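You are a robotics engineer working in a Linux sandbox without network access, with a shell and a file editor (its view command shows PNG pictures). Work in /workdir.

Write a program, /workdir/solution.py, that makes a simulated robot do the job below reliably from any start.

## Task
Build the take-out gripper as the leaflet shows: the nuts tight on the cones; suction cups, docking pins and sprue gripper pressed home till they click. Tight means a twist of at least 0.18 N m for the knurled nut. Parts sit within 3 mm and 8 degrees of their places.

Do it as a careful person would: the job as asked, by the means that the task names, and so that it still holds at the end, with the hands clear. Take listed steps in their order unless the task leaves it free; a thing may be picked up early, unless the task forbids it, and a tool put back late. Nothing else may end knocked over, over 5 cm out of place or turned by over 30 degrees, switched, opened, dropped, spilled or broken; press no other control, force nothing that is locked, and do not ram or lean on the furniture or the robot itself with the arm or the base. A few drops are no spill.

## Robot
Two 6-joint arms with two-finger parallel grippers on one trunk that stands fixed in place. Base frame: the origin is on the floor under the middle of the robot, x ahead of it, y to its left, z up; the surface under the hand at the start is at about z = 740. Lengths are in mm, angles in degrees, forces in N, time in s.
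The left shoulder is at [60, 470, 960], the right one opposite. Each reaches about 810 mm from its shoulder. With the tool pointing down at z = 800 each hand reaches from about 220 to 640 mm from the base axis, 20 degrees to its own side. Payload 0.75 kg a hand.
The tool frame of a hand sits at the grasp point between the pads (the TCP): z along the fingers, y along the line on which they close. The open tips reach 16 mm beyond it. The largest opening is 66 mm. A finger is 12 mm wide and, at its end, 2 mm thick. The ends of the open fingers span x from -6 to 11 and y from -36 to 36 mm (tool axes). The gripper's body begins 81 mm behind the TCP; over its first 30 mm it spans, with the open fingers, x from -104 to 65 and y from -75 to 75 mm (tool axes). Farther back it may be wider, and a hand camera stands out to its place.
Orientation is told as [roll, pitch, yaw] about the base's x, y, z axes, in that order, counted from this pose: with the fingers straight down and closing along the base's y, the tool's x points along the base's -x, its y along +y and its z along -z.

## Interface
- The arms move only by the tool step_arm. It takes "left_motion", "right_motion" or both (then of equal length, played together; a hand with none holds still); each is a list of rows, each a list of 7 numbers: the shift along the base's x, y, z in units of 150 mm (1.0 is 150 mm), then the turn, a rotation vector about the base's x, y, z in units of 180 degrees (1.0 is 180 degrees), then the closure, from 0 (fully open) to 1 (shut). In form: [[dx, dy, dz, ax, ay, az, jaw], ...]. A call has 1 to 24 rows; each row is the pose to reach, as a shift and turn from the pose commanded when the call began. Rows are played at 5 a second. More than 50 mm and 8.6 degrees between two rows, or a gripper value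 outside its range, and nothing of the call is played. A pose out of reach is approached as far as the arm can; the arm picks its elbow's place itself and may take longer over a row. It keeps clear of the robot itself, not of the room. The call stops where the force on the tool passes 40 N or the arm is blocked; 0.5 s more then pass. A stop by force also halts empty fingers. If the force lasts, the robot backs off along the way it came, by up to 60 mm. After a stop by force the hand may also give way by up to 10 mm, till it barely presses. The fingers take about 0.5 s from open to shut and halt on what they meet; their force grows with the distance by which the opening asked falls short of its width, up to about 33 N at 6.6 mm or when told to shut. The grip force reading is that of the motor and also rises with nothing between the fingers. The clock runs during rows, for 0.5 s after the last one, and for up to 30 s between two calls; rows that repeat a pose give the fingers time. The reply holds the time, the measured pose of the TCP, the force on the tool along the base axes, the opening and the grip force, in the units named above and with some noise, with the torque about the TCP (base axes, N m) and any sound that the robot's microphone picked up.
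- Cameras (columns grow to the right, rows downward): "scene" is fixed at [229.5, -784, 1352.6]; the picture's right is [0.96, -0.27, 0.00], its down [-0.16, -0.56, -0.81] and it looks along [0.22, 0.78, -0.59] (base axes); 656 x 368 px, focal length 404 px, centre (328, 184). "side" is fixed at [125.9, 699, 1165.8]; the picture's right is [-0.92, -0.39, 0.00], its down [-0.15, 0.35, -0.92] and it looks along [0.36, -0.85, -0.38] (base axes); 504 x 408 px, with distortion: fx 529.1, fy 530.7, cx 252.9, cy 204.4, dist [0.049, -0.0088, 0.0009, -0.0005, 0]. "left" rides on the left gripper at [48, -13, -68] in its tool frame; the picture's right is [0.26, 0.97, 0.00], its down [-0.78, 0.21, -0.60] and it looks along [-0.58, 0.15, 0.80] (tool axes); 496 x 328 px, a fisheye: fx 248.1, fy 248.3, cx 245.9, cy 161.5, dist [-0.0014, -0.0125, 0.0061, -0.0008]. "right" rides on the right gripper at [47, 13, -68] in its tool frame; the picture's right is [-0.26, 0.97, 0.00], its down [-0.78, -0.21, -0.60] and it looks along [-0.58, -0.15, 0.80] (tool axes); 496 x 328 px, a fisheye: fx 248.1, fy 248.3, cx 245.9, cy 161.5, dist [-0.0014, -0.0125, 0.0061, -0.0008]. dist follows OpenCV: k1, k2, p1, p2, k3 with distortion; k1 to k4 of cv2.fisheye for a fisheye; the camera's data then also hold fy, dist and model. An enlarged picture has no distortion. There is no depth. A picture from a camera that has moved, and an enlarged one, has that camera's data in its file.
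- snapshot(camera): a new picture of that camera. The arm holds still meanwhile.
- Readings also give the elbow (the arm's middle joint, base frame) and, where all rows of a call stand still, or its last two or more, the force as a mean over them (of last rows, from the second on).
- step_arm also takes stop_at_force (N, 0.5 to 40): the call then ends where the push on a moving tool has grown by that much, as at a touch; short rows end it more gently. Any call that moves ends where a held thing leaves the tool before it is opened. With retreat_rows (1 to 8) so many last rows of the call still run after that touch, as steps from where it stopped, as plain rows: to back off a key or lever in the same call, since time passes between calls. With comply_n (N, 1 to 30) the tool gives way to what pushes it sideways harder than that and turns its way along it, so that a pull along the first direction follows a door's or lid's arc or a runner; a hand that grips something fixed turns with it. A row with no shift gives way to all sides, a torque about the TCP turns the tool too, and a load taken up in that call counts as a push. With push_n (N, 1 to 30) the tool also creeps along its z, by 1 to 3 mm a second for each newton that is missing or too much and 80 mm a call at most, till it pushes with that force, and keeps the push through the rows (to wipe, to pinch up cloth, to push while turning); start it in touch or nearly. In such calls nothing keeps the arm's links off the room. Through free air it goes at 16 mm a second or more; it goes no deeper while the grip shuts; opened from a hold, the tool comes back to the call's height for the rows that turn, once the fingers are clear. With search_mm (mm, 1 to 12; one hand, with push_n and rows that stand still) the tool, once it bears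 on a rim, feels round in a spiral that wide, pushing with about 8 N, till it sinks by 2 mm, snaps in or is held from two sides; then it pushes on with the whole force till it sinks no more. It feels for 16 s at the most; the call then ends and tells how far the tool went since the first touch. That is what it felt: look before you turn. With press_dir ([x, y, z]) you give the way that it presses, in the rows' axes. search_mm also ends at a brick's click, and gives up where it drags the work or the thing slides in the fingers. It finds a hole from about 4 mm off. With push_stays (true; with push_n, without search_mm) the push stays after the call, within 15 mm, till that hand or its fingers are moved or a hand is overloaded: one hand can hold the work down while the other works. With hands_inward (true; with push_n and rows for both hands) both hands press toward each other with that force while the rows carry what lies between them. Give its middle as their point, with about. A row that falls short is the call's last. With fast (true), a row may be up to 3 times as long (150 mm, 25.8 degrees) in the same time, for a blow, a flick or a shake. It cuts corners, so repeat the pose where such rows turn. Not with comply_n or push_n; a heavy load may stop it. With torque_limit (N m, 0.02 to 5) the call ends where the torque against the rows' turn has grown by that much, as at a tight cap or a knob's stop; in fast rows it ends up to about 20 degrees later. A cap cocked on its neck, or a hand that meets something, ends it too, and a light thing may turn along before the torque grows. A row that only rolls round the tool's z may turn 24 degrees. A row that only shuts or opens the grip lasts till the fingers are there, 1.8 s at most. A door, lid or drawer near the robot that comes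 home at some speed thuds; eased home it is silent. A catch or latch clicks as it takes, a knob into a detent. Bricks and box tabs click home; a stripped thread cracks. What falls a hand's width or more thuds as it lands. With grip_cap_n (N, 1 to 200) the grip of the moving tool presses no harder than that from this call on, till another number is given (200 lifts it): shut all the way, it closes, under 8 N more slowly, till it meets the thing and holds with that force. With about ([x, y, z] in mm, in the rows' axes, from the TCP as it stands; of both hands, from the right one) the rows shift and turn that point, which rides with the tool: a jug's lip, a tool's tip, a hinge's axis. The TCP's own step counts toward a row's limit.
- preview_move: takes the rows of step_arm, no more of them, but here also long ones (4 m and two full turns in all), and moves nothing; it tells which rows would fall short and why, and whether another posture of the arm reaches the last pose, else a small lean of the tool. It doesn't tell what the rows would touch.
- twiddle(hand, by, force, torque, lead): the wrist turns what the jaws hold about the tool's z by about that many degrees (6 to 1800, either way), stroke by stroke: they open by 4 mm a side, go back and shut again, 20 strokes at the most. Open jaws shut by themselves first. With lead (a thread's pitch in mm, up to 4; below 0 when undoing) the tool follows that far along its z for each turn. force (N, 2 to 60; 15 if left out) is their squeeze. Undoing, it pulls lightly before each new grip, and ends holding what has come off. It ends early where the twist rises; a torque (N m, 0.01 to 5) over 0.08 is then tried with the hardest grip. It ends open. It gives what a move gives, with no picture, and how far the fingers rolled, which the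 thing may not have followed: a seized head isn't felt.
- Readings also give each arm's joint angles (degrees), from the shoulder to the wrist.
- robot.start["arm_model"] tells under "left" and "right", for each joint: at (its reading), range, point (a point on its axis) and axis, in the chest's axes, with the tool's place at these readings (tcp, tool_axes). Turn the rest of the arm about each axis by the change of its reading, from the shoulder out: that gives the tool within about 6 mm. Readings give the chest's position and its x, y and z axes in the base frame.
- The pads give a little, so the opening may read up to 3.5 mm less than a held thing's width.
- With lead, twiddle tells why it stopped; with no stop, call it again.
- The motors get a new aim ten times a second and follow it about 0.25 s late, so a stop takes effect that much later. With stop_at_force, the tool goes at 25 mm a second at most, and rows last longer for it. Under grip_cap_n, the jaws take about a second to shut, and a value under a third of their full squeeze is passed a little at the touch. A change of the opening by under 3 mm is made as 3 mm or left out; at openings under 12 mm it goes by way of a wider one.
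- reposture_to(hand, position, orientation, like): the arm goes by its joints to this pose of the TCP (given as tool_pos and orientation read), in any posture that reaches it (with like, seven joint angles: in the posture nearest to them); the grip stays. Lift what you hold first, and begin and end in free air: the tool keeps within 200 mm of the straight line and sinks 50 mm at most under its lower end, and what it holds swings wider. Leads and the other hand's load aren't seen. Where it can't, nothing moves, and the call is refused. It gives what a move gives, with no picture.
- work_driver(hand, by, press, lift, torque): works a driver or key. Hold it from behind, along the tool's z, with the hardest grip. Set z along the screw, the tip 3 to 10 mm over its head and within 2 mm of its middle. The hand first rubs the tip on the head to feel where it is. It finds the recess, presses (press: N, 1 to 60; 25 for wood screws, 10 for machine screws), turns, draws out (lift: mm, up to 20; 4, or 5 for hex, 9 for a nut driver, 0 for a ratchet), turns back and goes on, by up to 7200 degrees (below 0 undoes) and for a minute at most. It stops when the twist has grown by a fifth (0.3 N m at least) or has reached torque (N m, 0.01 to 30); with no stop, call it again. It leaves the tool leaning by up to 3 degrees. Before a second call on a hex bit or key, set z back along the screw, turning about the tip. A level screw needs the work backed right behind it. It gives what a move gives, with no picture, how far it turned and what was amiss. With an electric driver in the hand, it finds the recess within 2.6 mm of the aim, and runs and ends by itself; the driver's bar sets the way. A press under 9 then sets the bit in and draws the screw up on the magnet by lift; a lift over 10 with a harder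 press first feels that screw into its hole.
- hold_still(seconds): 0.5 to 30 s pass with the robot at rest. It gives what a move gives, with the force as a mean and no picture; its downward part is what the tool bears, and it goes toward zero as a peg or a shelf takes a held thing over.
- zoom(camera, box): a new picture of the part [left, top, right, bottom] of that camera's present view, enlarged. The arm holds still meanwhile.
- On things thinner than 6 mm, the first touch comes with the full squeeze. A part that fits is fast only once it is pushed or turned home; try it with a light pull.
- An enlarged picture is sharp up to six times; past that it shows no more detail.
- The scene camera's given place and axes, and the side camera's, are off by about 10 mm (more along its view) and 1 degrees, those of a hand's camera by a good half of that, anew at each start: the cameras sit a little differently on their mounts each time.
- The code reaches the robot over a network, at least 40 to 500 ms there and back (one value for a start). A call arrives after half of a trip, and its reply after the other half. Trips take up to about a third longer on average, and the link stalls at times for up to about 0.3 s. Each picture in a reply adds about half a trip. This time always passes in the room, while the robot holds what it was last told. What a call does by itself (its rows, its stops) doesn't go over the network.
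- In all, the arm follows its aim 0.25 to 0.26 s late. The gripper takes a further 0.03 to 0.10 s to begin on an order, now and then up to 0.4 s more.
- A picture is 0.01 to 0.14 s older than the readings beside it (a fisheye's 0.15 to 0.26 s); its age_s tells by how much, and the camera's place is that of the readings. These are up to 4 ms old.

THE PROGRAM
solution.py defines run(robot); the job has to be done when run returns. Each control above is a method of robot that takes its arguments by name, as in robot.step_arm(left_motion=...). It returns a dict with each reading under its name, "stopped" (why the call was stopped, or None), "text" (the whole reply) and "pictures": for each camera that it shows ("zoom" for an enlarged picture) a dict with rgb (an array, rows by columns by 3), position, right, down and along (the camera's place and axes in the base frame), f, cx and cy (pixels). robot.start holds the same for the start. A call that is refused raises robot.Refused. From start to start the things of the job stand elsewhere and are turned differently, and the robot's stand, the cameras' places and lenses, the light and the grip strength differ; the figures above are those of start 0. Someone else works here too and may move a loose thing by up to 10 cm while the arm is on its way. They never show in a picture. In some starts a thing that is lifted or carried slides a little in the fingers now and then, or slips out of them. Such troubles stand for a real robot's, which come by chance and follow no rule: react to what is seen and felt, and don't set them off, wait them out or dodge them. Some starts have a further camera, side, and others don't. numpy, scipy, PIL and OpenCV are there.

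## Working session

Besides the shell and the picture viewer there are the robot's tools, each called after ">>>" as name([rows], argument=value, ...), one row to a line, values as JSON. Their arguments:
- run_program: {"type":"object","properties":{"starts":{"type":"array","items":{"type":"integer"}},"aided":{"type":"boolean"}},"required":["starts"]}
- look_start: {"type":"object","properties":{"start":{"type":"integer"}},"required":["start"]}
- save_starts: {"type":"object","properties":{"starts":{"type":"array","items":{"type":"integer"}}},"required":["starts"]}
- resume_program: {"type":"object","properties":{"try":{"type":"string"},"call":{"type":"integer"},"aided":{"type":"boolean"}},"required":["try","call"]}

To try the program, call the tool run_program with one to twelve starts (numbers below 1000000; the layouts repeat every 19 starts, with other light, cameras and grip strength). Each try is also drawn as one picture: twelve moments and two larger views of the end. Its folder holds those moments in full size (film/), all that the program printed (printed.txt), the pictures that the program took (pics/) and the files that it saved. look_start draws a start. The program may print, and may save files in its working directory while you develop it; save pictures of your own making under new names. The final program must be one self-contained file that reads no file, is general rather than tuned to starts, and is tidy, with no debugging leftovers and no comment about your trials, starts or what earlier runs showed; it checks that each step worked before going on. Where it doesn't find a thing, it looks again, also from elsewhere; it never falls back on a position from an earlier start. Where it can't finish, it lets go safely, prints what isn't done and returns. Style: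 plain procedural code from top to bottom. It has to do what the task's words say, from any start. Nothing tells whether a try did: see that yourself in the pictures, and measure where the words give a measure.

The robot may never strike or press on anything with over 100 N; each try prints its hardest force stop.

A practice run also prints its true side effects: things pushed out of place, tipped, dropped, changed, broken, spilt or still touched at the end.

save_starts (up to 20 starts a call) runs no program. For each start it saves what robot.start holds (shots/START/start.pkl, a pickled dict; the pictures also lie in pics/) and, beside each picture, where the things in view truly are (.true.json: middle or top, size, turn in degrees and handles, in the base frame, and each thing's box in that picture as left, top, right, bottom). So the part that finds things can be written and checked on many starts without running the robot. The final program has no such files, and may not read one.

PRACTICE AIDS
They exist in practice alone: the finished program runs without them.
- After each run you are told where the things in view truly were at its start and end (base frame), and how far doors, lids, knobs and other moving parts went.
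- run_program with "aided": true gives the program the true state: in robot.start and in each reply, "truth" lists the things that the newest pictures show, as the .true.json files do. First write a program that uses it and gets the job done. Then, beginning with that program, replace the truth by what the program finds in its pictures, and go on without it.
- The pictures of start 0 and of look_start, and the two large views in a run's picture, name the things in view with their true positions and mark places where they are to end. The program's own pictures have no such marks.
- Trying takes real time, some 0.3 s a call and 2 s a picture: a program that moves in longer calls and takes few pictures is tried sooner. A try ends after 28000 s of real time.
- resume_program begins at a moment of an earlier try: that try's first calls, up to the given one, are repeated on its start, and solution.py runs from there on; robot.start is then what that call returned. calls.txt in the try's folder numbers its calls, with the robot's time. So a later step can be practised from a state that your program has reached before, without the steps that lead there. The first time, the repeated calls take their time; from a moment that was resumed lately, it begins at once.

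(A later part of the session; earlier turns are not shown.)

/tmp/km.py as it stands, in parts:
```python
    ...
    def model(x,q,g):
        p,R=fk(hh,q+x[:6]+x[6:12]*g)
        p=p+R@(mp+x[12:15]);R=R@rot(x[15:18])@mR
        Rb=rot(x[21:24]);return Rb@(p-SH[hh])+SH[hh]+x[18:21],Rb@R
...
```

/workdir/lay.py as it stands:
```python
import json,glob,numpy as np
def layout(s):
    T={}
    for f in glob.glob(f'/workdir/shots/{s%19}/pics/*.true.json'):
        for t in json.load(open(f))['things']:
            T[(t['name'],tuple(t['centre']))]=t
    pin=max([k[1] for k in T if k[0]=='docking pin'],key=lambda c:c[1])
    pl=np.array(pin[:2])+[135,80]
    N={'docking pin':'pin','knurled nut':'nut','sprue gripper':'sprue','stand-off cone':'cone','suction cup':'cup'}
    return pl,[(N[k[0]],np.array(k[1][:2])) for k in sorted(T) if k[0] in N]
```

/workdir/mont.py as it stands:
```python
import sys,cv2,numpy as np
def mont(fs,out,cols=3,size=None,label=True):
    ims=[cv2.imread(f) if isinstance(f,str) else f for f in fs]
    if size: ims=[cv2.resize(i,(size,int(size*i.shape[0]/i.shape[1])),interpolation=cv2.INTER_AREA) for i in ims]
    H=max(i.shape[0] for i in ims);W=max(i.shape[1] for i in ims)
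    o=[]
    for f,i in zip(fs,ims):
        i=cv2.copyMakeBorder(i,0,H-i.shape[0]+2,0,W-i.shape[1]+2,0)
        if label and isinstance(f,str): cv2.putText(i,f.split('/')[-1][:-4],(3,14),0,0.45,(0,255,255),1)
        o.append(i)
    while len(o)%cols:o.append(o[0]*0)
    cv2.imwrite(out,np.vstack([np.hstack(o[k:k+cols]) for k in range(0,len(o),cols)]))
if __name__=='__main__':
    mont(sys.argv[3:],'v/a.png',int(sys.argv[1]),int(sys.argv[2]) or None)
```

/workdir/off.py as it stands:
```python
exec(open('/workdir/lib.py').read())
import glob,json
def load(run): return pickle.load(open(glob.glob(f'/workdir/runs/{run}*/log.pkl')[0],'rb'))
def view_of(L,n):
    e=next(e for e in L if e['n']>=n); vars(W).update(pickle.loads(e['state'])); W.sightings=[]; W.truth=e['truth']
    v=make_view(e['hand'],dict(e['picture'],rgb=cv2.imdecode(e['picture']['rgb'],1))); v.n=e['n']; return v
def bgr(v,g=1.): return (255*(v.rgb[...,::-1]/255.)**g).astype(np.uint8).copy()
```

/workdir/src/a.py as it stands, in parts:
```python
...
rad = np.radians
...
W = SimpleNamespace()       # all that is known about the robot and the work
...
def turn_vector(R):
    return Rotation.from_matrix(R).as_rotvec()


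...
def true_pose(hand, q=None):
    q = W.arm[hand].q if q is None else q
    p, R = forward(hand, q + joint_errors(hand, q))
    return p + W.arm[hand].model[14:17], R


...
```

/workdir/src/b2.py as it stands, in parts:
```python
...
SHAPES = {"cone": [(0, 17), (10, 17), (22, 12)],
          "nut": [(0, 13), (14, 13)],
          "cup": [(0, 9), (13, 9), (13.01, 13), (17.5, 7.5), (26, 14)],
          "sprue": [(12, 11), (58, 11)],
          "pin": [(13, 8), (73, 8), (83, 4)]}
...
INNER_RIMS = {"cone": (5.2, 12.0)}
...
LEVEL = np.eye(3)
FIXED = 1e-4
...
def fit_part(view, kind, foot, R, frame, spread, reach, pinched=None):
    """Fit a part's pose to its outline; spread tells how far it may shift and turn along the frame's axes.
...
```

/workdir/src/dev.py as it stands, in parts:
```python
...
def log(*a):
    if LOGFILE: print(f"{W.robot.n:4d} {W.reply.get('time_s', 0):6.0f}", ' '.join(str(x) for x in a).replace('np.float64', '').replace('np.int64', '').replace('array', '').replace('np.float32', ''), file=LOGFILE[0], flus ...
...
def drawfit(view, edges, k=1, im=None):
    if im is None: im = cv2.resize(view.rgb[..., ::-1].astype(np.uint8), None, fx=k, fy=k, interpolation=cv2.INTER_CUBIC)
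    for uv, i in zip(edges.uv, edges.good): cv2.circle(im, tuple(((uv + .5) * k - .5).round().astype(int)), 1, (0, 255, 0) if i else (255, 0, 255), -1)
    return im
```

>>> run_program(starts=[1,6,13,0], aided=true)

```text
start 1: the program ran to its end; ended at 351 s after 235 calls; force stops 0; side effects: tg cone is still touched; picture: runs/011_start1/film.png
truly, at the start (base frame, mm): stand-off cone middle [251.0, 343.0, 751.0], turned 173.0 degrees; stand-off cone middle [388.0, 299.0, 751.0], turned 169.0 degrees; stand-off cone middle [315.0, 227.0, 751.0], turned 123.0 degrees; stand-off cone middle [456.0, 275.0, 751.0], turned 7.0 degrees; knurled nut middle [382.0, 448.0, 747.0], turned -163.0 degrees; suction cup middle [367.0, -71.0, 753.0], turned -23.0 degrees; knurled nut middle [505.0, 141.0, 747.0], turned -120.0 degrees; suction cup middle [510.0, -14.0, 753.0], turned 2.0 degrees; knurled nut middle [306.0, 343.0, 747.0], turned 57.0 degrees; suction cup middle [442.0, -4.0, 753.0], turned 154.0 degrees; knurled nut middle [464.0, 379.0, 747.0], turned -118.0 degrees; suction cup middle [219.0, -33.0, 753.0], turned 49.0 degrees; docking pin middle [270.0, 60.0, 786.0], turned -90.0 degrees; docking pin middle [270.0, 0.0, 786.0], turned -90.0 degrees; sprue gripper middle [339.0, -165.0, 780.0], turned 59.0 degrees
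truly, at the end (base frame, mm): stand-off cone middle [290.0, 501.0, 959.0], turned -129.0 degrees; stand-off cone middle [277.0, 136.0, 751.0], turned 94.0 degrees; stand-off cone middle [277.0, 202.0, 751.0], turned 122.0 degrees; stand-off cone middle [363.0, 96.0, 801.0], turned 51.0 degrees; knurled nut middle [382.0, 448.0, 747.0], turned -163.0 degrees; suction cup middle [367.0, -71.0, 753.0], turned -23.0 degrees; knurled nut middle [505.0, 141.0, 747.0], turned -120.0 degrees; suction cup middle [510.0, -14.0, 753.0], turned 2.0 degrees; knurled nut middle [306.0, 343.0, 747.0], turned 57.0 degrees; suction cup middle [442.0, -4.0, 753.0], turned 154.0 degrees; knurled nut middle [464.0, 379.0, 747.0], turned -118.0 degrees; suction cup middle [219.0, -33.0, 753.0], turned 49.0 degrees; docking pin middle [270.0, 60.0, 786.0], turned -90.0 degrees; docking pin middle [270.0, 0.0, 786.0], turned -90.0 degrees; sprue gripper middle [339.0, -165.0, 780.0], turned 59.0 degrees
Not finished: the cone can't be brought to its place as it is held

start 6: the program ran to its end; ended at 484 s after 274 calls; force stops 0; side effects: tg cone is still touched; picture: runs/011_start6/film.png
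truly, at the start (base frame, mm): stand-off cone middle [360.0, 166.0, 751.0], turned 100.0 degrees; stand-off cone middle [457.0, -206.0, 751.0], turned 0.0 degrees; stand-off cone middle [206.0, 59.0, 751.0], turned 174.0 degrees; stand-off cone middle [457.0, -67.0, 751.0], turned 150.0 degrees; knurled nut middle [294.0, 247.0, 747.0], turned -146.0 degrees; suction cup middle [454.0, -425.0, 753.0], turned -175.0 degrees; knurled nut middle [471.0, 167.0, 747.0], turned -77.0 degrees; suction cup middle [312.0, -384.0, 753.0], turned 54.0 degrees; knurled nut middle [222.0, -35.0, 747.0], turned 8.0 degrees; suction cup middle [304.0, 26.0, 753.0], turned -1.0 degrees; knurled nut middle [222.0, 183.0, 747.0], turned -5.0 degrees; suction cup middle [273.0, -228.0, 753.0], turned 1.0 degrees; docking pin middle [220.0, -190.0, 786.0], turned -90.0 degrees; docking pin middle [220.0, -250.0, 786.0], turned -90.0 degrees; sprue gripper middle [371.0, -272.0, 780.0], turned -79.0 degrees; leaflet middle [641.0, -153.0, 873.0], turned -95.0 degrees
truly, at the end (base frame, mm): stand-off cone middle [300.0, 502.0, 955.0], turned 110.0 degrees; stand-off cone middle [271.0, 68.0, 751.0], turned 166.0 degrees; stand-off cone middle [397.0, -67.0, 801.0], turned -60.0 degrees; stand-off cone middle [286.0, -290.0, 751.0], turned -121.0 degrees; knurled nut middle [294.0, 247.0, 747.0], turned -146.0 degrees; suction cup middle [454.0, -425.0, 753.0], turned -175.0 degrees; knurled nut middle [471.0, 167.0, 747.0], turned -77.0 degrees; suction cup middle [312.0, -384.0, 753.0], turned 54.0 degrees; knurled nut middle [222.0, -35.0, 747.0], turned 8.0 degrees; suction cup middle [304.0, 26.0, 753.0], turned -1.0 degrees; knurled nut middle [222.0, 183.0, 747.0], turned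 -5.0 degrees; suction cup middle [273.0, -228.0, 753.0], turned 1.0 degrees; docking pin middle [220.0, -190.0, 786.0], turned -90.0 degrees; docking pin middle [220.0, -250.0, 786.0], turned -90.0 degrees; sprue gripper middle [371.0, -272.0, 780.0], turned -79.0 degrees
Not finished: the cone can't be brought to its place as it is held

start 13: the program ran to its end; ended at 634 s after 346 calls; force stops 0; side effects: tg cone is still touched; picture: runs/011_start13/film.png
truly, at the start (base frame, mm): stand-off cone middle [356.0, -120.0, 751.0], turned 28.0 degrees; stand-off cone middle [397.0, 60.0, 751.0], turned -58.0 degrees; stand-off cone middle [511.0, 97.0, 751.0], turned 65.0 degrees; stand-off cone middle [297.0, 39.0, 751.0], turned -107.0 degrees; knurled nut middle [397.0, 238.0, 747.0], turned 46.0 degrees; suction cup middle [571.0, -194.0, 753.0], turned 141.0 degrees; knurled nut middle [505.0, 221.0, 747.0], turned 24.0 degrees; suction cup middle [485.0, -271.0, 753.0], turned -129.0 degrees; knurled nut middle [391.0, 179.0, 747.0], turned 27.0 degrees; suction cup middle [429.0, -442.0, 753.0], turned -137.0 degrees; knurled nut middle [276.0, -269.0, 747.0], turned -48.0 degrees; suction cup middle [441.0, -360.0, 753.0], turned -103.0 degrees; docking pin middle [320.0, -190.0, 786.0], turned -90.0 degrees; docking pin middle [320.0, -250.0, 786.0], turned -90.0 degrees; sprue gripper middle [428.0, -278.0, 780.0], turned 90.0 degrees
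truly, at the end (base frame, mm): stand-off cone middle [288.0, -501.0, 956.0], turned 17.0 degrees; stand-off cone middle [497.0, -66.0, 801.0], turned -114.0 degrees; stand-off cone middle [269.0, -65.0, 751.0], turned 105.0 degrees; stand-off cone middle [269.0, -6.0, 751.0], turned -5.0 degrees; knurled nut middle [397.0, 238.0, 747.0], turned 46.0 degrees; suction cup middle [571.0, -194.0, 753.0], turned 141.0 degrees; knurled nut middle [505.0, 221.0, 747.0], turned 24.0 degrees; suction cup middle [485.0, -271.0, 753.0], turned -129.0 degrees; knurled nut middle [391.0, 179.0, 747.0], turned 27.0 degrees; suction cup middle [429.0, -442.0, 753.0], turned -137.0 degrees; knurled nut middle [276.0, -269.0, 747.0], turned -48.0 degrees; suction cup middle [441.0, -360.0, 753.0], turned -103.0 degrees; docking pin middle [320.0, -190.0, 786.0], turned -90.0 degrees; docking pin middle [320.0, -250.0, 786.0], turned -90.0 degrees; sprue gripper middle [428.0, -278.0, 780.0], turned 90.0 degrees
Not finished: the cone can't be brought to its place as it is held

start 0: the program ran to its end; ended at 565 s after 300 calls; force stops 0; side effects: tg cone is still touched; picture: runs/011_start0/film.png
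truly, at the start (base frame, mm): stand-off cone middle [544.0, -21.0, 751.0], turned 9.0 degrees; stand-off cone middle [269.0, -59.0, 751.0], turned -110.0 degrees; stand-off cone middle [339.0, -5.0, 751.0], turned 125.0 degrees; stand-off cone middle [447.0, 83.0, 751.0], turned 43.0 degrees; knurled nut middle [338.0, 92.0, 747.0], turned 1.0 degrees; suction cup middle [284.0, -378.0, 753.0], turned 76.0 degrees; knurled nut middle [489.0, 278.0, 747.0], turned -138.0 degrees; suction cup middle [441.0, -408.0, 753.0], turned -148.0 degrees; knurled nut middle [394.0, 240.0, 747.0], turned -170.0 degrees; suction cup middle [474.0, -216.0, 753.0], turned 97.0 degrees; knurled nut middle [377.0, -307.0, 747.0], turned -78.0 degrees; suction cup middle [547.0, -176.0, 753.0], turned 80.0 degrees; docking pin middle [320.0, -140.0, 786.0], turned -90.0 degrees; docking pin middle [320.0, -200.0, 786.0], turned -90.0 degrees; sprue gripper middle [388.0, -202.0, 780.0], turned -132.0 degrees; leaflet middle [738.0, -60.0, 873.0], turned -91.0 degrees
truly, at the end (base frame, mm): stand-off cone middle [544.0, -21.0, 751.0], turned 9.0 degrees; stand-off cone middle [497.0, -103.0, 801.0], turned 171.0 degrees; stand-off cone middle [269.0, 3.0, 751.0], turned 56.0 degrees; stand-off cone middle [300.0, -502.0, 961.0], turned 51.0 degrees; knurled nut middle [338.0, 92.0, 747.0], turned 1.0 degrees; suction cup middle [284.0, -378.0, 753.0], turned 76.0 degrees; knurled nut middle [489.0, 278.0, 747.0], turned -138.0 degrees; suction cup middle [441.0, -408.0, 753.0], turned -148.0 degrees; knurled nut middle [394.0, 240.0, 747.0], turned -170.0 degrees; suction cup middle [474.0, -216.0, 753.0], turned 97.0 degrees; knurled nut middle [377.0, -307.0, 747.0],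 turned -78.0 degrees; suction cup middle [547.0, -176.0, 753.0], turned 80.0 degrees; docking pin middle [320.0, -140.0, 786.0], turned -90.0 degrees; docking pin middle [320.0, -200.0, 786.0], turned -90.0 degrees; sprue gripper middle [388.0, -202.0, 780.0], turned -132.0 degrees
Not finished: the cone can't be brought to its place as it is held
```

```bash
cd /workdir; cut -c1-230 runs/011_start1/log.txt | head -90
```

```text
   5      5    plate 173 226 [0.2 0.3 0.4] [-0.1  0.  -0. ]
   7      8    plate 240 290 [ 0.  -0.   0.1] [-0.  0. -0.]
   9     10    plate 261 289 [0.2 0.  0.2] [-0.   0.1  0. ]
  11     15    plate 241 292 [ 0.  -0.1 -0.2] [ 0. -0.  0.]
  13     18    plate 240 287 [-0.1  0.  -0.3] [ 0.1 -0.1 -0. ]
  15     24    plate 245 311 [ 0.   0.1 -0. ] [-0. -0.  0.]
  26     40    plate 272 325 [-0.2  0.  -0.1] [-0. -0.  0.]
  28     43    plate 263 292 [-0.2  0.1 -0.1] [-0.  -0.1  0. ]
  30     46    plate 272 305 [0. 0. 0.] [-0.  0.  0.]
  32     51    plate 268 293 [-0.  -0.1  0. ] [0. 0. 0.]
  34     55    plate 262 308 [-0.2  0.   0.3] [ 0. -0.  0.]
  36     60    plate 264 296 [-0.4 -0.1  0. ] [ 0.1 -0.1  0. ]
  44     69 CHECKPOINT survey
  44     69 plan cone [394.8 295.2 740. ] [ 42.  -43.5   0. ] left score -0.2 shift None z [-0. -0. -1.] [ 42.  -43.5   0. ]
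  46     82    inspect cone [393.9 295.3 740. ] (([-0. , -0. ,  0.3]), (0.37), 1.9, (1.0), (0.89), (0.15)) ('TRUE', [388.0, 299.0, 751.0], 169.0, 0)
  51     88    down err [-0.6  0.8  0.1] F [ 3.6 -1.4 -2.6] Tz -0.03 gap 44.0
  52     89    shut err [-2.6  1.7 -0. ] F [1.  0.7 0. ] Tz -0.02 gap 34.7
  55     92    inhand cone [ 1.3  0.  18.4] (([ 2.1, -0.4, -3.8]), ([-0.3, -2.2, -0. ]), (0.87), (103))
  55     92 TROUBLE the cone can't be brought to its place as it is held
  60    101    set down err [ 1.  -1.2  4.4] F [-2.1  2.4 11.8] Tz -0.01 gap 34.7
  63    106 plan cone [256.7 338.7 740. ] [-42.   43.5   0. ] left score -0.9 shift None z [-0.2  0.1 -1. ] [-42.   43.5   0. ]
  65    110    inspect cone [256.8 339.8 740. ] (([0. , 0. , 0.1]), (0.33), 1.8, (1.0), (0.96), (0.18)) ('TRUE', [251.0, 343.0, 751.0], 173.0, 0)
  71    117    down err [ 0.6 -0.8  1.2] F [ 2.5 -0.9 -3.3] Tz -0.02 gap 43.8
  72    118    shut err [ 0.6 -0.4  1.3] F [ 0.2 -0.1  0.5] Tz 0.0 gap 34.7
  75    121    inhand cone [ 1.7  0.  20.7] (([ 2.6, -0.4, -4.4]), ([-0.3, -1.4, -0.1]), (0.85), (105))
  75    121 TROUBLE the cone can't be brought to its place as it is held
  80    130    set down err [ 0.1 -0.4  5. ] F [-2.3  4.5 20.5] Tz -0.04 gap 34.7
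  83    134 plan cone [321.3 224.2 740. ] [42.  43.5  0. ] left score -2.1 shift None z [ 0.2  0.  -1. ] [42.  43.5  0. ]
  85    138    inspect cone [319.3 222.3 740. ] (([ 0. , -0. ,  0.1]), (0.36), 1.9, (1.0), (0.96), (0.14)) ('TRUE', [315.0, 227.0, 751.0], 123.0, 0)
  90    143    down err [-0.  -0.9 -0.6] F [ 0.5 -0.8  2.2] Tz 0.02 gap 44.6
  91    145    shut err [-0.6 -0.2 -0.9] F [-0.2 -0.6  4.4] Tz 0.01 gap 34.7
  94    148    inhand cone [ 3.3  0.  18.5] (([ 1. ,  0. , -2.3]), ([-0.3, -2.1,  0. ]), (0.69), (81))
  94    148 TROUBLE the cone can't be brought to its place as it is held
  99    157    set down err [ 1.3 -0.5  2.7] F [-0.9  0.8 14. ] Tz -0.04 gap 34.7
 102    162 plan cone [462.6 270.2 740. ] [-42.  -43.5   0. ] left score -2.7 shift None z [-0.  -0.3 -0.9] [-42.  -43.5   0. ]
 104    166    inspect cone [462.3 270.6 740. ] (([ 0.2, -0. ,  0.3]), (0.39), 2.0, (1.0), (0.89), (0.1)) ('TRUE', [456.0, 275.0, 751.0], 7.0, 0)
 108    170    down err [-0.1  0.  -0.8] F [-4.1  0.7  2. ] Tz 0.01 gap 44.6
 109    172    shut err [ 1.2  0.6 -0.7] F [-2.5  0.2  2.4] Tz 0.01 gap 34.6
 112    175    inhand cone [ 5.  -0.  19.1] (([ 0.6,  0. , -2. ]), ([-0.2, -2.1,  0.1]), (0.62), (70))
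 114    178    plate 147 162 [-0.3  0.1 -0.2] [-0.  -0.1 -0. ]
 114    178    inhand cone [ 5.6  0.  17. ] (([ 0.5, -0.4, -0.3]), ([-0.2, -0.3,  0.1]), (0.73), (88))
 121    186    aimed [ 0.1 -0.   0.1] [-0.5 -1.4 59.1]
 122    187    entering 48.4 err [-0.6  0.2  0.1] F [-1.   1.4  3.7] Tz -0.01 gap 34.6
 126    193    lowered 1.8 err [-1.3  0.9  1.8] F [-6.3  5.2 10.6] Tz -0.01 gap 34.2
 130    199    in place cone (([-0.4, -0.1,  4.3]), (0.52), (42), (0.97)) ('TRUE', [363.0, 96.0, 801.0], 51.0, 0)
 130    199 plan cone [280.3 135.  740. ] [42.  43.5  0. ] left score -0.0 shift None z [ 0. -0. -1.] [42.  43.5  0. ]
 132    202    inspect cone [280.6 134.  740. ] (([ 0.1, -0. ,  0.2]), (0.41), 1.9, (1.0), (0.96), (0.18)) ('TRUE', [276.0, 136.0, 751.0], 178.0, 0)
 136    206    down err [ 0.6 -0.4 -0.1] F [ 1.  -1.   1.9] Tz 0.05 gap 44.2
 137    208    shut err [ 0.   0.6 -0.4] F [1.2 0.8 4.9] Tz 0.05 gap 34.6
 140    211    inhand cone [ 2.1 -0.  18.1] (([ 2.7, -0.5, -3.6]), ([-0.2, -2.2, -0. ]), (0.87), (110))
 140    211 TROUBLE the cone can't be brought to its place as it is held
 145    219    set down err [ 1.1 -1.   3.9] F [-1.   3.5 10.8] Tz 0.02 gap 34.4
 148    224 plan cone [282.1 275.8 740. ] [-42.   43.5   0. ] left score -0.0 shift None z [ 0. -0. -1.] [-42.   43.5   0. ]
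 150    228    inspect cone [281.9 272.  740. ] (([ 0., -0.,  0.]), (0.44), 1.9, (1.0), (0.97), (0.25)) ('TRUE', [276.0, 277.0, 751.0], 32.0, 0)
 155    234    down err [ 0.2 -0.5  0. ] F [-0.2 -1.1  1.9] Tz 0.0 gap 44.5
 156    236    shut err [-0.1 -0.1 -0.1] F [-1.5 -1.   4.3] Tz -0.06 gap 34.2
 159    239    inhand cone [ 2.7  0.  18.4] (([ 3.9, -0.5, -3.8]), ([-0.2, -2.1, -0. ]), (0.81), (95))
 159    239 TROUBLE the cone can't be brought to its place as it is held
 164    246    set down err [ 1.1 -1.1  4.1] F [-4.1  5.  19.8] Tz -0.05 gap 33.9
 167    252 plan cone [261.  216.2 740. ] [ 42.  -43.5   0. ] left score -0.2 shift None z [ 0.  0. -1.] [ 42.  -43.5   0. ]
 169    257    inspect cone [261.5 215.7 740. ] (([-0. ,  0. ,  0.2]), (0.38), 1.9, (1.0), (0.95), (0.2)) ('TRUE', [257.0, 220.0, 751.0], -147.0, 0)
 174    262    down err [-0.5 -0.3 -0.5] F [-0.7 -0.6  0.7] Tz 0.01 gap 44.0
 175    264    shut err [-0.6  0.2 -0.6] F [ 0.3 -2.2  5.7] Tz -0.05 gap 34.2
 178    267    inhand cone [ 2.3 -0.  17.9] (([ 1.3, -0.5, -3.6]), ([-0.4, -2.3, -0. ]), (0.78), (98))
 178    267 TROUBLE the cone can't be brought to its place as it is held
 183    276    set down err [-0.2 -0.8  4. ] F [-5.   0.7 19.3] Tz -0.02 gap 34.1
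 186    281 plan cone [283.5 272.3 740. ] [-42.   43.5   0. ] left score -0.0 shift None z [ 0. -0. -1.] [-42.   43.5   0. ]
 188    284    inspect cone [281.8 272.8 740. ] (([ 0. , -0. ,  0.2]), (0.39), 1.9, (1.0), (0.96), (0.2)) ('TRUE', [277.0, 276.0, 751.0], 32.0, 0)
 192    289    down err [ 0.1  0.2 -0.2] F [ 0.5 -0.2  1.6] Tz 0.11 gap 44.2
 193    290    shut err [ 0.   0.5 -0.3] F [0.1 1.4 3.7] Tz -0.03 gap 33.3
 196    293    inhand cone [ 2.2 -0.  18.2] (([ 1.9, -0.4, -3.6]), ([-0.4, -1.9, -0. ]), (0.84), (103))
 196    293 TROUBLE the cone can't be brought to its place as it is held
 201    302    set down err [ 0.8 -0.2  3.8] F [-3.7  4.3 18. ] Tz -0.03 gap 33.3
 204    308 plan cone [280.3 135.1 740. ] [-42.   43.5   0. ] left score -0.0 shift None z [ 0. -0. -1.] [-42.   43.5   0. ]
 206    312    inspect cone [279.9 133.8 740. ] (([0. , 0. , 0.3]), (0.43), 1.9, (1.0), (0.96), (0.19)) ('TRUE', [277.0, 137.0, 751.0], 136.0, 0)
 211    318    down err [ 0.  -0.6 -0.2] F [ 2.2 -3.8 -1.9] Tz -0.01 gap 44.2
 212    319    shut err [-0.3  0.3 -0.3] F [ 1.8 -2.  -0.2] Tz -0.01 gap 33.9
 215    322    inhand cone [ 2.2  0.  18.2] (([ 2.1, -0.4, -3.4]), ([-0.5, -2.2, -0. ]), (0.86), (108))
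 215    322 TROUBLE the cone can't be brought to its place as it is held
 220    331    set down err [ 1.3 -1.6  4.2] F [-3.   5.7 11.4] Tz 0.12 gap 33.8
 223    336 plan cone [360.5 314.6 740. ] [ 42.  -43.5   0. ] left score -0.1 shift None z [ 0. -0. -1.] [ 42.  -43.5   0. ]
 225    339    inspect cone [362.1 315.6 740. ] (([-0.1,  0. ,  0.2]), (0.43), 1.9, (1.0), (0.94), (0.16)) ('TRUE', [357.0, 319.0, 751.0], 173.0, 0)
 230    345    down err [ 0.5 -0.5 -0.7] F [-3.7  0.7  1. ] Tz -0.01 gap 43.8
 231    346    shut err [ 0.8 -0.6 -0.7] F [-2.8  1.   0.5] Tz 0.05 gap 34.1
 234    349    inhand cone [ 3.5 -0.  17.8] (([ 1. , -0.4, -3.4]), ([-0.4, -2.1, -0. ]), (0.8), (94))
 234    349 TROUBLE the cone can't be brought to its place as it is held
```

```bash
cd /workdir && cat lib.py && cat > t5.py <<'E'
exec(open('off.py').read())
L=load('011_start1')
ims=[]
for n in (55,140,114):
    v=view_of(L,n); arm=W.arm[v.hand]; p,R=true_pose(v.hand,v.q)
    fit=fit_part(v,'cone',p+R@arm.grip.foot,R@arm.grip.R,R,[1.5,.5,1.5,rad(.5),rad(2.25),rad(.5)],3.75,pinched=R[:,1])
    print(n,arm.model[8:11],R.T@(fit.foot-p),v.f,v.rgb.shape)
    im=drawfit(v,fit.edges,2); c=fit.edges.uv.mean(0)*2
    x,y=int(c[0]),int(c[1]); ims.append(im[max(0,y-250):y+250,max(0,x-250):x+250])
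v=view_of(L,130); part=[p for p in W.parts if p.place][0]
fit=fit_part(v, part.kind, part.foot, part.R, LEVEL, [0.5, 0.5, 4.0, FIXED, FIXED, FIXED], 5)
im=drawfit(v,fit.edges,2); c=fit.edges.uv.mean(0)*2
x,y=int(c[0]),int(c[1]); ims.append(im[max(0,y-250):y+250,max(0,x-250):x+250])
mont(ims,'v/a.png',2,500)
E
python3 t5.py
```

```text
import sys,os;sys.path.insert(0,'/workdir')
for _p in ('a','b','b2','c','d','e','f','dev'):
    _f=f'/workdir/src/{_p}.py'
    if os.path.exists(_f): exec(compile(open(_f).read(),_f,'exec'))
from lay import layout
from mont import mont
55 [ 2.2 -1.5 -9.8] [ 5.3  1.7 14.8] 232.6 (496, 496, 3)
140 [ 2.1 -1.5 -9.4] [ 6.7  1.4 17.9] 232.6 (496, 496, 3)
114 [ 2.2 -1.5 -9.8] [ 5.9  1.6 18. ] 232.6 (496, 496, 3)
```

View /workdir/v/a.png

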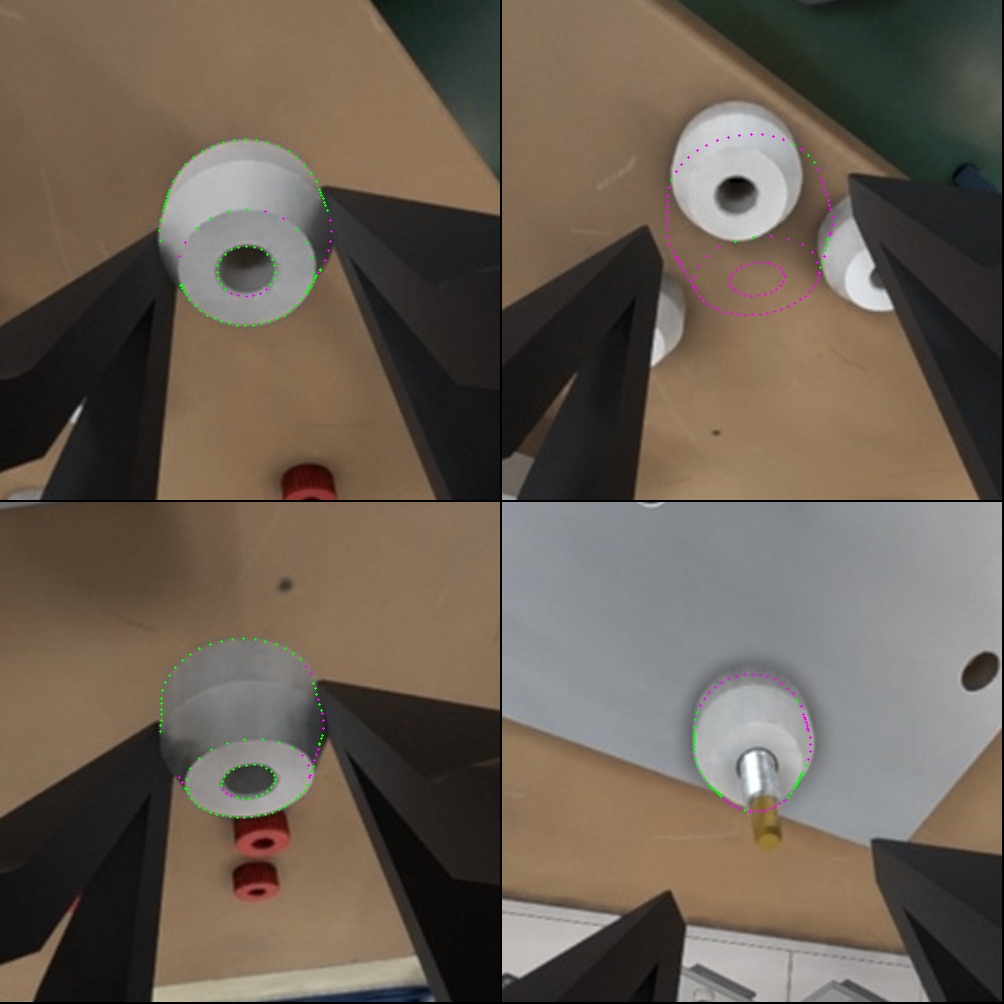

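```bash
cd /workdir && python3 - <<'E'
import json,glob
f=sorted(glob.glob('shots/0/pics/*.true.json'))[0]
d=json.load(open(f))
d=d if isinstance(d,list) else d.get('things',d)
seen=set()
for t in d:
    if t['name'] in seen: continue
    seen.add(t['name']); print({k:v for k,v in t.items() if k!='box'})
E
grep -h "inhand\|in place" runs/011_start{0,6,13}/log.txt | cut -c1-150 | head -40; ls runs/010*; grep -h "inhand\|in hand" runs/010*/log.txt runs/009*/log.txt | head -20 | cut -c1-200
```

```text
{'name': 'stand-off cone', 'centre': [544.0, -21.0, 751.0], 'size': [36.0, 34.0, 22.0], 'yaw': 9.0, 'tilt': 0, 'foot_top_z': [740.0, 762.0]}
{'name': 'knurled nut', 'centre': [338.0, 92.0, 747.0], 'size': [27.0, 26.0, 14.0], 'yaw': 1.0, 'tilt': 0, 'foot_top_z': [740.0, 754.0]}
{'name': 'suction cup', 'centre': [284.0, -378.0, 753.0], 'size': [29.0, 28.0, 26.0], 'yaw': 76.0, 'tilt': 0, 'foot_top_z': [740.0, 766.0]}
{'name': 'docking pin', 'centre': [320.0, -140.0, 786.0], 'size': [16.0, 16.0, 83.0], 'yaw': -90.0, 'tilt': 0, 'foot_top_z': [745.0, 828.0]}
{'name': 'sprue gripper', 'centre': [388.0, -202.0, 780.0], 'size': [22.0, 22.0, 81.0], 'yaw': -132.0, 'tilt': 0, 'foot_top_z': [740.0, 821.0]}
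{'name': 'leaflet', 'centre': [738.0, -60.0, 873.0], 'size': [420.0, 193.0, 265.0], 'yaw': -91.0, 'tilt': 0, 'foot_top_z': [740.0, 1005.0]}
  57    120    inhand cone [ 1.5  0.  18. ] (([ 2.1,  1.4, -3.3]), ([ 0.6, -2. ,  0. ]), (0.8), (86))
  98    220    inhand cone [ 3.1 -0.  21.3] (([ 1.9,  1.4, -4.5]), ([ 0.3, -2. ,  0. ]), (0.75), (83))
 100    224    inhand cone [ 5.   1.4 16.8] (([ 0.1,  0.1, -0.3]), ([ 0.4, -0.5,  0. ]), (0.73), (84))
 111    244    inhand cone [ 5.2  1.5 16.5] (([-0.5, -0.1, -0.2]), ([ 0.3, -2.4,  0. ]), (0.73), (85))
 122    263    inhand cone [ 4.7  1.4 16.3] (([-0.1, -0. , -0.3]), ([ 0.1, -1.3,  0. ]), (0.72), (82))
 133    283    inhand cone [ 4.5  1.4 16. ] (([-0. , -0.1, -0.1]), ([ 0.2, -0.5,  0. ]), (0.71), (82))
 145    304    inhand cone [ 4.5  1.3 16. ] (([-0.2,  0. , -0.1]), ([ 0.2, -0.8,  0. ]), (0.7), (80))
 160    330    in place cone (([0.8, 0. , 3.4]), (0.36), (29), (0.92)) ('TRUE', [497.0, -103.0, 801.0], 171.0, 0)
 175    355    inhand cone [ 2.5  0.  18.4] (([ 2.3, -0.4, -2.1]), ([-0.5, -2.3,  0.1]), (0.71), (84))
 196    395    inhand cone [ 3.  -0.  18.5] (([ 1.6,  1.4, -3. ]), ([ 0.4, -2. ,  0. ]), (0.73), (85))
 216    427    inhand cone [ 2.8  0.  18.1] (([ 2.7,  1.5, -3.3]), ([ 0.3, -2.2,  0. ]), (0.81), (87))
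 236    459    inhand cone [ 2.2  0.  18.3] (([ 2.6,  1.3, -2.9]), ([ 0.2, -1.9,  0. ]), (0.74), (86))
 256    491    inhand cone [ 3.8  0.  18.2] (([ 3.2,  1.5, -3.4]), ([ 0.1, -2.2,  0. ]), (0.81), (91))
 278    526    inhand cone [ 4.2 -0.  19.4] (([ 1.3,  1.5, -3.3]), ([ 0.1, -2. ,  0. ]), (0.79), (93))
 299    560    inhand cone [ 2.2  0.  18.3] (([ 3.2,  1.4, -3.6]), ([ 0.2, -2.2,  0. ]), (0.72), (78))
  58    108    inhand cone [ 2.7 -0.  17.9] (([ 3.6,  0.1, -4.2]), ([ 0.7, -2.2,  0. ]), (0.76), (86))
  81    150    inhand cone [ 4.  -0.  16.6] (([ 2.4,  0. , -3.9]), ([ 0.6, -2.1,  0. ]), (0.86), (90))
 102    188    inhand cone [ 3.8 -0.  18.6] (([ 0.5, -0.3, -2.5]), ([-0.4, -2.4,  0. ]), (0.7), (82))
 121    221    inhand cone [ 7.5 -0.  21.2] (([-0.2, -0.2, -2.9]), ([-0. , -0.3,  0. ]), (0.64), (55))
 124    230    inhand cone [ 7.2 -0.2 18.3] (([-0.1,  0.5, -0.8]), ([-0.3, -1.4,  0.1]), (0.57), (67))
 135    242    inhand cone [ 7.1  0.3 17.6] (([ 0.3, -0. , -0.1]), ([-0.4,  2.1,  0.2]), (0.59), (70))
 151    265    in place cone (([0.4, 0.9, 2.4]), (0.42), (54), (1.0)) ('TRUE', [397.0, -67.0, 801.0], -60.0, 0)
 163    285    inhand cone [ 2.4 -0.  17.9] (([ 1.8,  0.1, -4.3]), ([ 0.4, -1.5,  0. ]), (0.8), (90))
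 186    323    inhand cone [ 3.  -0.  18.6] (([ 1. , -0.4, -3.2]), ([-0.5, -2.3,  0.1]), (0.75), (89))
 208    364    inhand cone [ 1.6 -0.  17.6] (([ 2.1,  0.1, -3.2]), ([ 0.6, -1.6,  0. ]), (0.76), (97))
 232    409    inhand cone [ 1.9  0.  19.9] (([ 3.4,  0. , -4.5]), ([ 0.6, -2.2,  0. ]), (0.77), (87))
 252    445    inhand cone [ 2.6 -0.  18. ] (([ 2. ,  0.1, -4.5]), ([ 0.4, -2.2,  0. ]), (0.73), (82))
 273    480    inhand cone [ 3.7 -0.  20. ] (([-0.6, -0.5, -3.2]), ([-0.4, -2.5,  0.1]), (0.69), (81))
  57    102    inhand cone [ 4.1 -0.  17.9] (([ 1.2,  1.7, -3.2]), ([ 0.4, -1.6,  0. ]), (0.86), (102))
  77    131    inhand cone [ 2.4  0.  20.6] (([ 2.1,  1.8, -5.1]), ([ 0. , -2.1,  0. ]), (0.82), (93))
  98    165    inhand cone [ 6.9  0.  19.8] (([ 1.2,  0.1, -4.1]), ([-0.1, -1.5,  0. ]), (0.72), (84))
 121    201    inhand cone [ 5.2  0.  19.7] (([ 0.6,  1.4, -1.5]), ([ 0.2, -2.3, -0.1]), (0.82), (96))
 123    205    inhand cone [ 5.8  1.4 18.2] (([ 0.2, -0.1,  0.2]), ([ 0.4,  0.2, -0.1]), (0.58), (69))
 139    226    in place cone (([-0. , -0.4,  4.7]), (0.5), (40), (0.97)) ('TRUE', [497.0, -66.0, 801.0], -114.0, 0)
 152    244    inhand cone [ 2.8  0.  18.1] (([ 0.7,  1.8, -3.5]), ([ 0., -2.,  0.]), (0.85), (102))
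 173    274    inhand cone [ 2.2  0.  19. ] (([ 3.5,  1.7, -3.8]), ([ 0.1, -1.5,  0. ]), (0.77), (88))
 193    304    inhand cone [ 1.5 -0.  20.2] (([ 0.7,  1.9, -4.9]), ([-0., -2., -0.]), (0.78), (95))
 273    477    inhand cone [ 2.8  0.  18.9] (([ 3.5,  1.8, -4.1]), ([ 0.1, -1.9,  0. ]), (0.78), (93))
 345    629    inhand cone [ 4.  -0.  19.6] (([ 3.1,  1.8, -4.5]), ([ 0.2, -1.8,  0. ]), (0.79), (93))
runs/010_start19:
calls.txt
cp_cal.pkl
film
film.png
log.pkl
pics
printed.txt
solution.py
texts.txt

runs/010_start20:
calls.txt
cp_cal.pkl
film
film.png
log.pkl
pics
printed.txt
solution.py
texts.txt

runs/010_start21:
calls.txt
cp_cal.pkl
film
film.png
log.pkl
pics
printed.txt
solution.py
texts.txt

runs/010_start22:
calls.txt
cp_cal.pkl
film
film.png
log.pkl
pics
printed.txt
solution.py
texts.txt

runs/010_start23:
calls.txt
cp_cal.pkl
film
film.png
log.pkl
pics
printed.txt
solution.py
texts.txt

runs/010_start24:
calls.txt
cp_cal.pkl
film
film.png
log.pkl
pics
printed.txt
solution.py
texts.txt

runs/010_start25:
calls.txt
cp_cal.pkl
film
film.png
log.pkl
pics
printed.txt
solution.py
texts.txt

runs/010_start26:
calls.txt
cp_cal.pkl
film
film.png
log.pkl
pics
printed.txt
solution.py
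texts.txt

runs/010_start27:
calls.txt
cp_cal.pkl
film
film.png
log.pkl
pics
printed.txt
solution.py
texts.txt

runs/010_start28:
calls.txt
cp_cal.pkl
film
film.png
log.pkl
pics
printed.txt
solution.py
texts.txt

runs/010_start29:
calls.txt
cp_cal.pkl
film
film.png
log.pkl
pics
printed.txt
solution.py
texts.txt

runs/010_start30:
calls.txt
cp_cal.pkl
film
film.png
log.pkl
pics
printed.txt
solution.py
texts.txtgrep: runs/010*/log.txt: No such file or directory
grep: runs/009*/log.txt: No such file or directory
```

```bash
cd /workdir && grep -n "inhand" runs/011_start1/log.txt | head -3; sed -n 50,58p runs/011_start1/texts.txt | cut -c1-150; cat > t6.py <<'E'
exec(open('off.py').read())
import re
from scipy.optimize import minimize
kind='cone'
data=[]
for run in ('011_start1/','011_start6','011_start13','011_start0'):
    d=glob.glob(f'/workdir/runs/{run.rstrip("/")}')[0]
    L=pickle.load(open(d+'/log.pkl','rb')); lines=open(d+'/log.txt').read().split('\n')
    for a,b in zip(lines,lines[1:]):
        if 'shut err' in a and 'inhand '+kind in b:
            n=int(b.split()[0]); e=[e for e in L if e['n']==n]
            if not e: print('none',n); continue
            v=view_of(L,n); arm=W.arm[v.hand]; p,R=true_pose(v.hand,v.q)
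            data.append((run,n,v,p,R,arm.grip))
print(len(data))
def test(shape,inner,show=False):
    SHAPES[kind]=shape; INNER_RIMS[kind]=inner; out=[]
    for run,n,v,p,R,grip in data:
        fit=fit_part(v,kind,p+R@grip.foot,R@grip.R,R,[1.5,1.5,1.5,rad(.5),rad(2.25),rad(.5)],3.75,pinched=R[:,1])
        out.append([*(R.T@(fit.foot-p)-grip.foot),*np.degrees(turn_vector(R.T @ fit.R @ grip.R.T))[:2],fit.edges.good.mean()*10,np.abs(fit.edges.offset[fit.edges.good]).mean()*10])
    out=np.array(out); print(shape,inner,np.round(out.mean(0),2).tolist(),out.std(0))
for r0,r1,h0,h1,ri in [(17,12,10,22,5.2),(17.5,12.4,10,22,5.4),(17.9,12.6,10,22,5.4),(17.5,12.4,10,22,5.25),(17.5,12.4,11,22,5.25),(17.5,12,10,22,5.25),(17,12,10,23,5.25),(17.5,12.4,10,23,5.25)]:
    test([(0,r0),(h0,r0),(h1,r1)],(ri,r1))
E
python3 t6.py
```

```text
18:  55     92    inhand cone [ 1.3  0.  18.4] (([ 2.1, -0.4, -3.8]), ([-0.3, -2.2, -0. ]), (0.87), (103))
25:  75    121    inhand cone [ 1.7  0.  20.7] (([ 2.6, -0.4, -4.4]), ([-0.3, -1.4, -0.1]), (0.85), (105))
32:  94    148    inhand cone [ 3.3  0.  18.5] (([ 1. ,  0. , -2.3]), ([-0.3, -2.1,  0. ]), (0.69), (81))
50 t=86.8 step_arm {'left_motion': (2, [0.044, -0.026, -0.003, -0.003, -0.005, -0.003, 0.333])} stopped=None | 
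51 t=87.8 step_arm {'left_motion': (2, [-0.029, 0.015, 0.036, 0.001, 0.001, 0.004, 0.333])} stopped=None | 
52 t=89.2 step_arm {'left_motion': (3, [0.0, 0.0, 0.0, 0.0, 0.0, 0.0, 1.0])} stopped=None | 
53 t=90.4 step_arm {'left_motion': (3, [0.018, -0.009, 0.152, -0.0, -0.001, 0.0, 1.0])} stopped=None | 
54 t=92.0 step_arm {'left_motion': (5, [-0.005, 0.003, 0.167, 0.0, -0.0, 0.0, 1.0])} stopped=None | 
55 t=None zoom {'camera': 'left', 'box': [70.0, 0.0, 420.0, 250.0]} stopped=None | 0.94 times; it has an f, cx and cy of its own
56 t=93.4 step_arm {'left_motion': (3, [0.0, 0.0, 0.0, 0.0, 0.0, 0.0, 1.0])} stopped=None | 
57 t=95.4 step_arm {'left_motion': (7, [-0.008, 0.005, 0.271, 0.0, -0.0, 0.0, 1.0])} stopped=None | 
58 t=98.4 step_arm {'left_motion': (11, [-0.75, -1.048, -0.437, 0.019, -0.0, 0.052, 1.0])} stopped=None | 
38
[(0, 17), (10, 17), (22, 12)] (5.2, 12) [1.93, 0.56, -3.58, 0.04, -2.01, 7.85, 3.72] [1.1 1.  0.8 0.4 0.4 0.6 1. ]
[(0, 17.5), (10, 17.5), (22, 12.4)] (5.4, 12.4) [0.88, 0.46, -1.98, 0.01, -1.51, 7.94, 3.17] [1.  0.8 0.7 0.3 0.5 0.5 1. ]
[(0, 17.9), (10, 17.9), (22, 12.6)] (5.4, 12.6) [0.04, 0.39, -0.97, 0.0, -1.91, 8.28, 3.23] [1.  0.7 0.7 0.2 0.4 0.5 0.8]
[(0, 17.5), (10, 17.5), (22, 12.4)] (5.25, 12.4) [0.86, 0.46, -2.04, 0.03, -1.96, 8.26, 3.38] [1.  0.8 0.7 0.3 0.5 0.5 1. ]
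[(0, 17.5), (11, 17.5), (22, 12.4)] (5.25, 12.4) [0.86, 0.47, -2.05, 0.02, -1.96, 8.5, 3.26] [1.  0.8 0.7 0.3 0.4 0.6 0.8]
[(0, 17.5), (10, 17.5), (22, 12)] (5.25, 12) [0.98, 0.49, -2.74, 0.02, -2.77, 7.81, 3.85] [1.  0.9 0.8 0.3 0.6 0.6 0.9]
[(0, 17), (10, 17), (23, 12)] (5.25, 12) [1.52, 0.52, -2.19, 0.07, -2.29, 7.32, 4.15] [1.1 0.8 1.  0.4 0.4 0.8 0.7]
[(0, 17.5), (10, 17.5), (23, 12.4)] (5.25, 12.4) [0.5, 0.45, -0.75, 0.07, -2.4, 8.06, 3.97] [1.  0.7 0.8 0.4 0.5 0.7 0.9]
```

```bash
cd /workdir && cat > shp.py <<'E'
exec(open('off.py').read())
from scipy.optimize import minimize
def collect(kind,runs,maxn=24):
    data=[]
    for d in runs:
        L=pickle.load(open(d+'/log.pkl','rb')); lines=open(d+'/log.txt').read().split('\n')
        for a,b in zip(lines,lines[1:]):
            if 'shut err' in a and 'inhand '+kind in b:
                n=int(b.split()[0]); v=view_of(L,n); arm=W.arm[v.hand]; p,R=true_pose(v.hand,v.q)
                data.append((d,n,v,p,R,arm.grip))
    return data[::max(1,len(data)//maxn)]
def evaluate(kind,data,tight=True):
    out=[];cost=0
    for run,n,v,p,R,grip in data:
        sp=[1.5,1.5,1.5,rad(.5),rad(2.25),rad(.5)]
        fit=fit_part(v,kind,p+R@grip.foot,R@grip.R,R,sp,3.75,pinched=R[:,1])
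        e=fit.edges; d=R.T@(fit.foot-p)-grip.foot; t=np.degrees(turn_vector(R.T @ fit.R @ grip.R.T))
        out.append([*d,d@grip.R[:,2],*t[:2],e.good.mean()*10,np.abs(e.offset[e.good]).mean()*10])
        cost+=100*np.mean(np.where(e.strength>.15,1-1/(1+(e.offset/.7)**2),.7))
    out=np.array(out); m=np.median(out,0)
    return cost/len(data)+3*m[3]**2+2*m[5]**2,m,out.std(0)
if __name__=='__main__':
    data=collect('cone',sorted(glob.glob('runs/011*')),16)
    def f(x):
        SHAPES['cone']=[(0,x[0]),(x[1],x[0]),(x[3],x[2])]; INNER_RIMS['cone']=(x[4],x[2])
        c,m,s=evaluate('cone',data); f.last=(np.round(x,2).tolist(),round(c,1),np.round(m,2).tolist()); return c
    x=np.array([17.9,10.5,12.8,22,5.4])
    r=minimize(f,x,method='Nelder-Mead',options=dict(maxfev=130,initial_simplex=np.vstack([x,x+np.diag([.3,1,.4,.4,.2])])))
    f(r.x); print(f.last)
E
time python3 shp.py
```

```text
([17.89, 11.79, 13.05, 21.8, 5.44], np.float64(23.5), [0.01, -0.05, 0.01, 0.11, -0.13, -0.64, 8.78, 2.5])
real	1m12.321s
user	1m10.297s
sys	0m2.212s
```

```bash
cd /workdir && ls -l --time-style=full-iso runs/011_*/log.txt runs/011_*/cp_survey.pkl runs/010_start{19,24,30}/{cp_cal.pkl,texts.txt} | awk '{print $7,$9}'; tail -1 runs/010_start19/texts.txt | cut -c1-50; ls runs/011_start0/pics | wc -l; cut -c1-200 runs/011_start0/log.txt | sed -n 13,60p
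```

```text
08:46:11.838790758 runs/010_start19/cp_cal.pkl
08:46:11.804537957 runs/010_start19/texts.txt
08:46:39.922958782 runs/010_start24/cp_cal.pkl
08:46:39.892537957 runs/010_start24/texts.txt
08:46:29.736105681 runs/010_start30/cp_cal.pkl
08:46:29.708537957 runs/010_start30/texts.txt
09:44:13.515452362 runs/011_start0/cp_survey.pkl
09:54:01.652537957 runs/011_start0/log.txt
09:43:55.493810964 runs/011_start1/cp_survey.pkl
09:49:46.016537957 runs/011_start1/log.txt
09:44:05.004537957 runs/011_start13/cp_survey.pkl
09:55:43.900537957 runs/011_start13/log.txt
09:44:07.862125330 runs/011_start6/cp_survey.pkl
09:52:42.056537957 runs/011_start6/log.txt
44 survey t=None zoom {'camera': 'left', 'box': [7
118
  44     90 CHECKPOINT survey
  44     90 plan cone [337.3  -2.6 740. ] [-42.  -43.5   0. ] right score -0.1 shift None z [ 0.  0. -1.] [-42.  -43.5   0. ]
  47    106    inspect cone [337.3  -2.6 740. ] (([-1.1,  0.4,  0.2]), (0.36), 2.0, (1.0), (0.87), (0.12)) ('TRUE', [339.0, -5.0, 751.0], 125.0, 0)
  53    115    down err [-0.1 -1.4 -0.6] F [-1.7 -2.9  0.6] Tz 0.09 gap 44.1
  54    117    shut err [-0.7 -0.9 -0.5] F [-2.4 -3.6  1.2] Tz 0.05 gap 33.3
  57    120    inhand cone [ 1.5  0.  18. ] (([ 2.1,  1.4, -3.3]), ([ 0.6, -2. ,  0. ]), (0.8), (86))
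  57    120 TROUBLE the cone can't be brought to its place as it is held
  62    132    set down err [1.1 1.1 4.2] F [-2.3 -4.8  6.3] Tz -0.05 gap 33.3
  65    137 plan cone [267.3 -56.1 740. ] [-42.  -43.5   0. ] right score -0.1 shift None z [ 0.  0. -1.] [-42.  -43.5   0. ]
  67    142 TROUBLE a cone was not where it had been seen
  68    145 search left [553.5  12.9 739.9] [('cone', 1)]
  71    153 search right [ 554.2 -127.1  739.9] [('cone', 1)]
  74    162 search left [453.  102.4 739.9] [('cone', 1)]
  77    171 search right [ 454.6 -217.6  739.9] [('cone', 1)]
  80    180 search left [348.5  11.9 739.9] [('cone', 1)]
  83    190 search right [ 349.2 -128.1  739.9] [('cone', 1)]
  86    198 plan cone [348.3 -40.8 740. ] [ 42.  -43.5   0. ] right score -0.7 shift None z [ 0.  0. -1.] [ 42.  -43.5   0. ]
  88    205    inspect cone [346.7 -41.2 740. ] (([-0. , -0. ,  0.2]), (0.39), 1.9, (1.0), (0.92), (0.14)) ('TRUE', [348.0, -44.0, 751.0], -110.0, 0)
  94    215    down err [-0.1  0.2  0.4] F [ 0.5 -1.8 -2.4] Tz 0.02 gap 44.4
  95    216    shut err [0.5 1.5 2.8] F [1.8 0.9 0.5] Tz 0.06 gap 33.1
  98    220    inhand cone [ 3.1 -0.  21.3] (([ 1.9,  1.4, -4.5]), ([ 0.3, -2. ,  0. ]), (0.75), (83))
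 100    224    plate 121 138 [-0.1 -0.1  0.1] [ 0.1  0.1 -0. ]
 100    224    inhand cone [ 5.   1.4 16.8] (([ 0.1,  0.1, -0.3]), ([ 0.4, -0.5,  0. ]), (0.73), (84))
 102    228    aimed [ 0.1  0.  -0.1] [ 0.1 -0.  61. ]
 103    231    entering 48.1 err [ 0.6  0.9 -0.1] F [-1.6 -0.8  0.2] Tz -0.06 gap 33.1
 107    238    lowered 4.4 err [1.5 2.8 4.4] F [1.9 1.5 8.9] Tz 0.04 gap 33.1
 108    238    shot side
 111    244    plate 126 142 [ 0.1 -0.3  0.1] [0. 0. 0.]
 111    244    inhand cone [ 5.2  1.5 16.5] (([-0.5, -0.1, -0.2]), ([ 0.3, -2.4,  0. ]), (0.73), (85))
 113    248    aimed [ 0.   0.2 -0.1] [-0.4  0.2 61.7]
 114    250    entering 48.7 err [0.4 0.3 0.5] F [-0.4  0.2  1.8] Tz -0.06 gap 33.1
 118    257    lowered 5.1 err [1.4 2.3 5.1] F [1.  2.3 7.4] Tz 0.01 gap 33.1
 119    257    shot side
 122    263    plate 141 155 [ 0.1 -0.1 -0.3] [-0.   0.1 -0. ]
 122    263    inhand cone [ 4.7  1.4 16.3] (([-0.1, -0. , -0.3]), ([ 0.1, -1.3,  0. ]), (0.72), (82))
 124    267    aimed [1.6 0.1 0.2] [ 1.7  0.3 61.5]
 125    269    entering 48.4 err [-0.2  0.4 -0. ] F [0.6 1.2 1.8] Tz -0.08 gap 33.1
 129    276    lowered 5.4 err [0.3 2.2 5.2] F [-6.1 -4.   5.6] Tz 0.0 gap 33.1
 130    276    shot side
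 133    283    plate 137 159 [-0.1  0.1  0. ] [-0. -0. -0.]
 133    283    inhand cone [ 4.5  1.4 16. ] (([-0. , -0.1, -0.1]), ([ 0.2, -0.5,  0. ]), (0.71), (82))
 136    288    aimed [-1.6 -0.  -0. ] [-1.8  0.4 62. ]
 137    290    entering 51.5 err [1.1 1.3 3.3] F [2.  1.9 1.4] Tz -0.06 gap 33.1
 141    298    lowered 6.0 err [2.6 2.3 5.9] F [ 0.6 -0.2  1.8] Tz 0.04 gap 33.1
 142    298    shot side
 145    304    plate 138 153 [ 0.2  0.2 -0.1] [-0.1  0.1  0.1]
 145    304    inhand cone [ 4.5  1.3 16. ] (([-0.2,  0. , -0.1]), ([ 0.2, -0.8,  0. ]), (0.7), (80))
 151    312    aimed [-0.1  1.7 -0. ] [-0.5  1.6 59.3]
```

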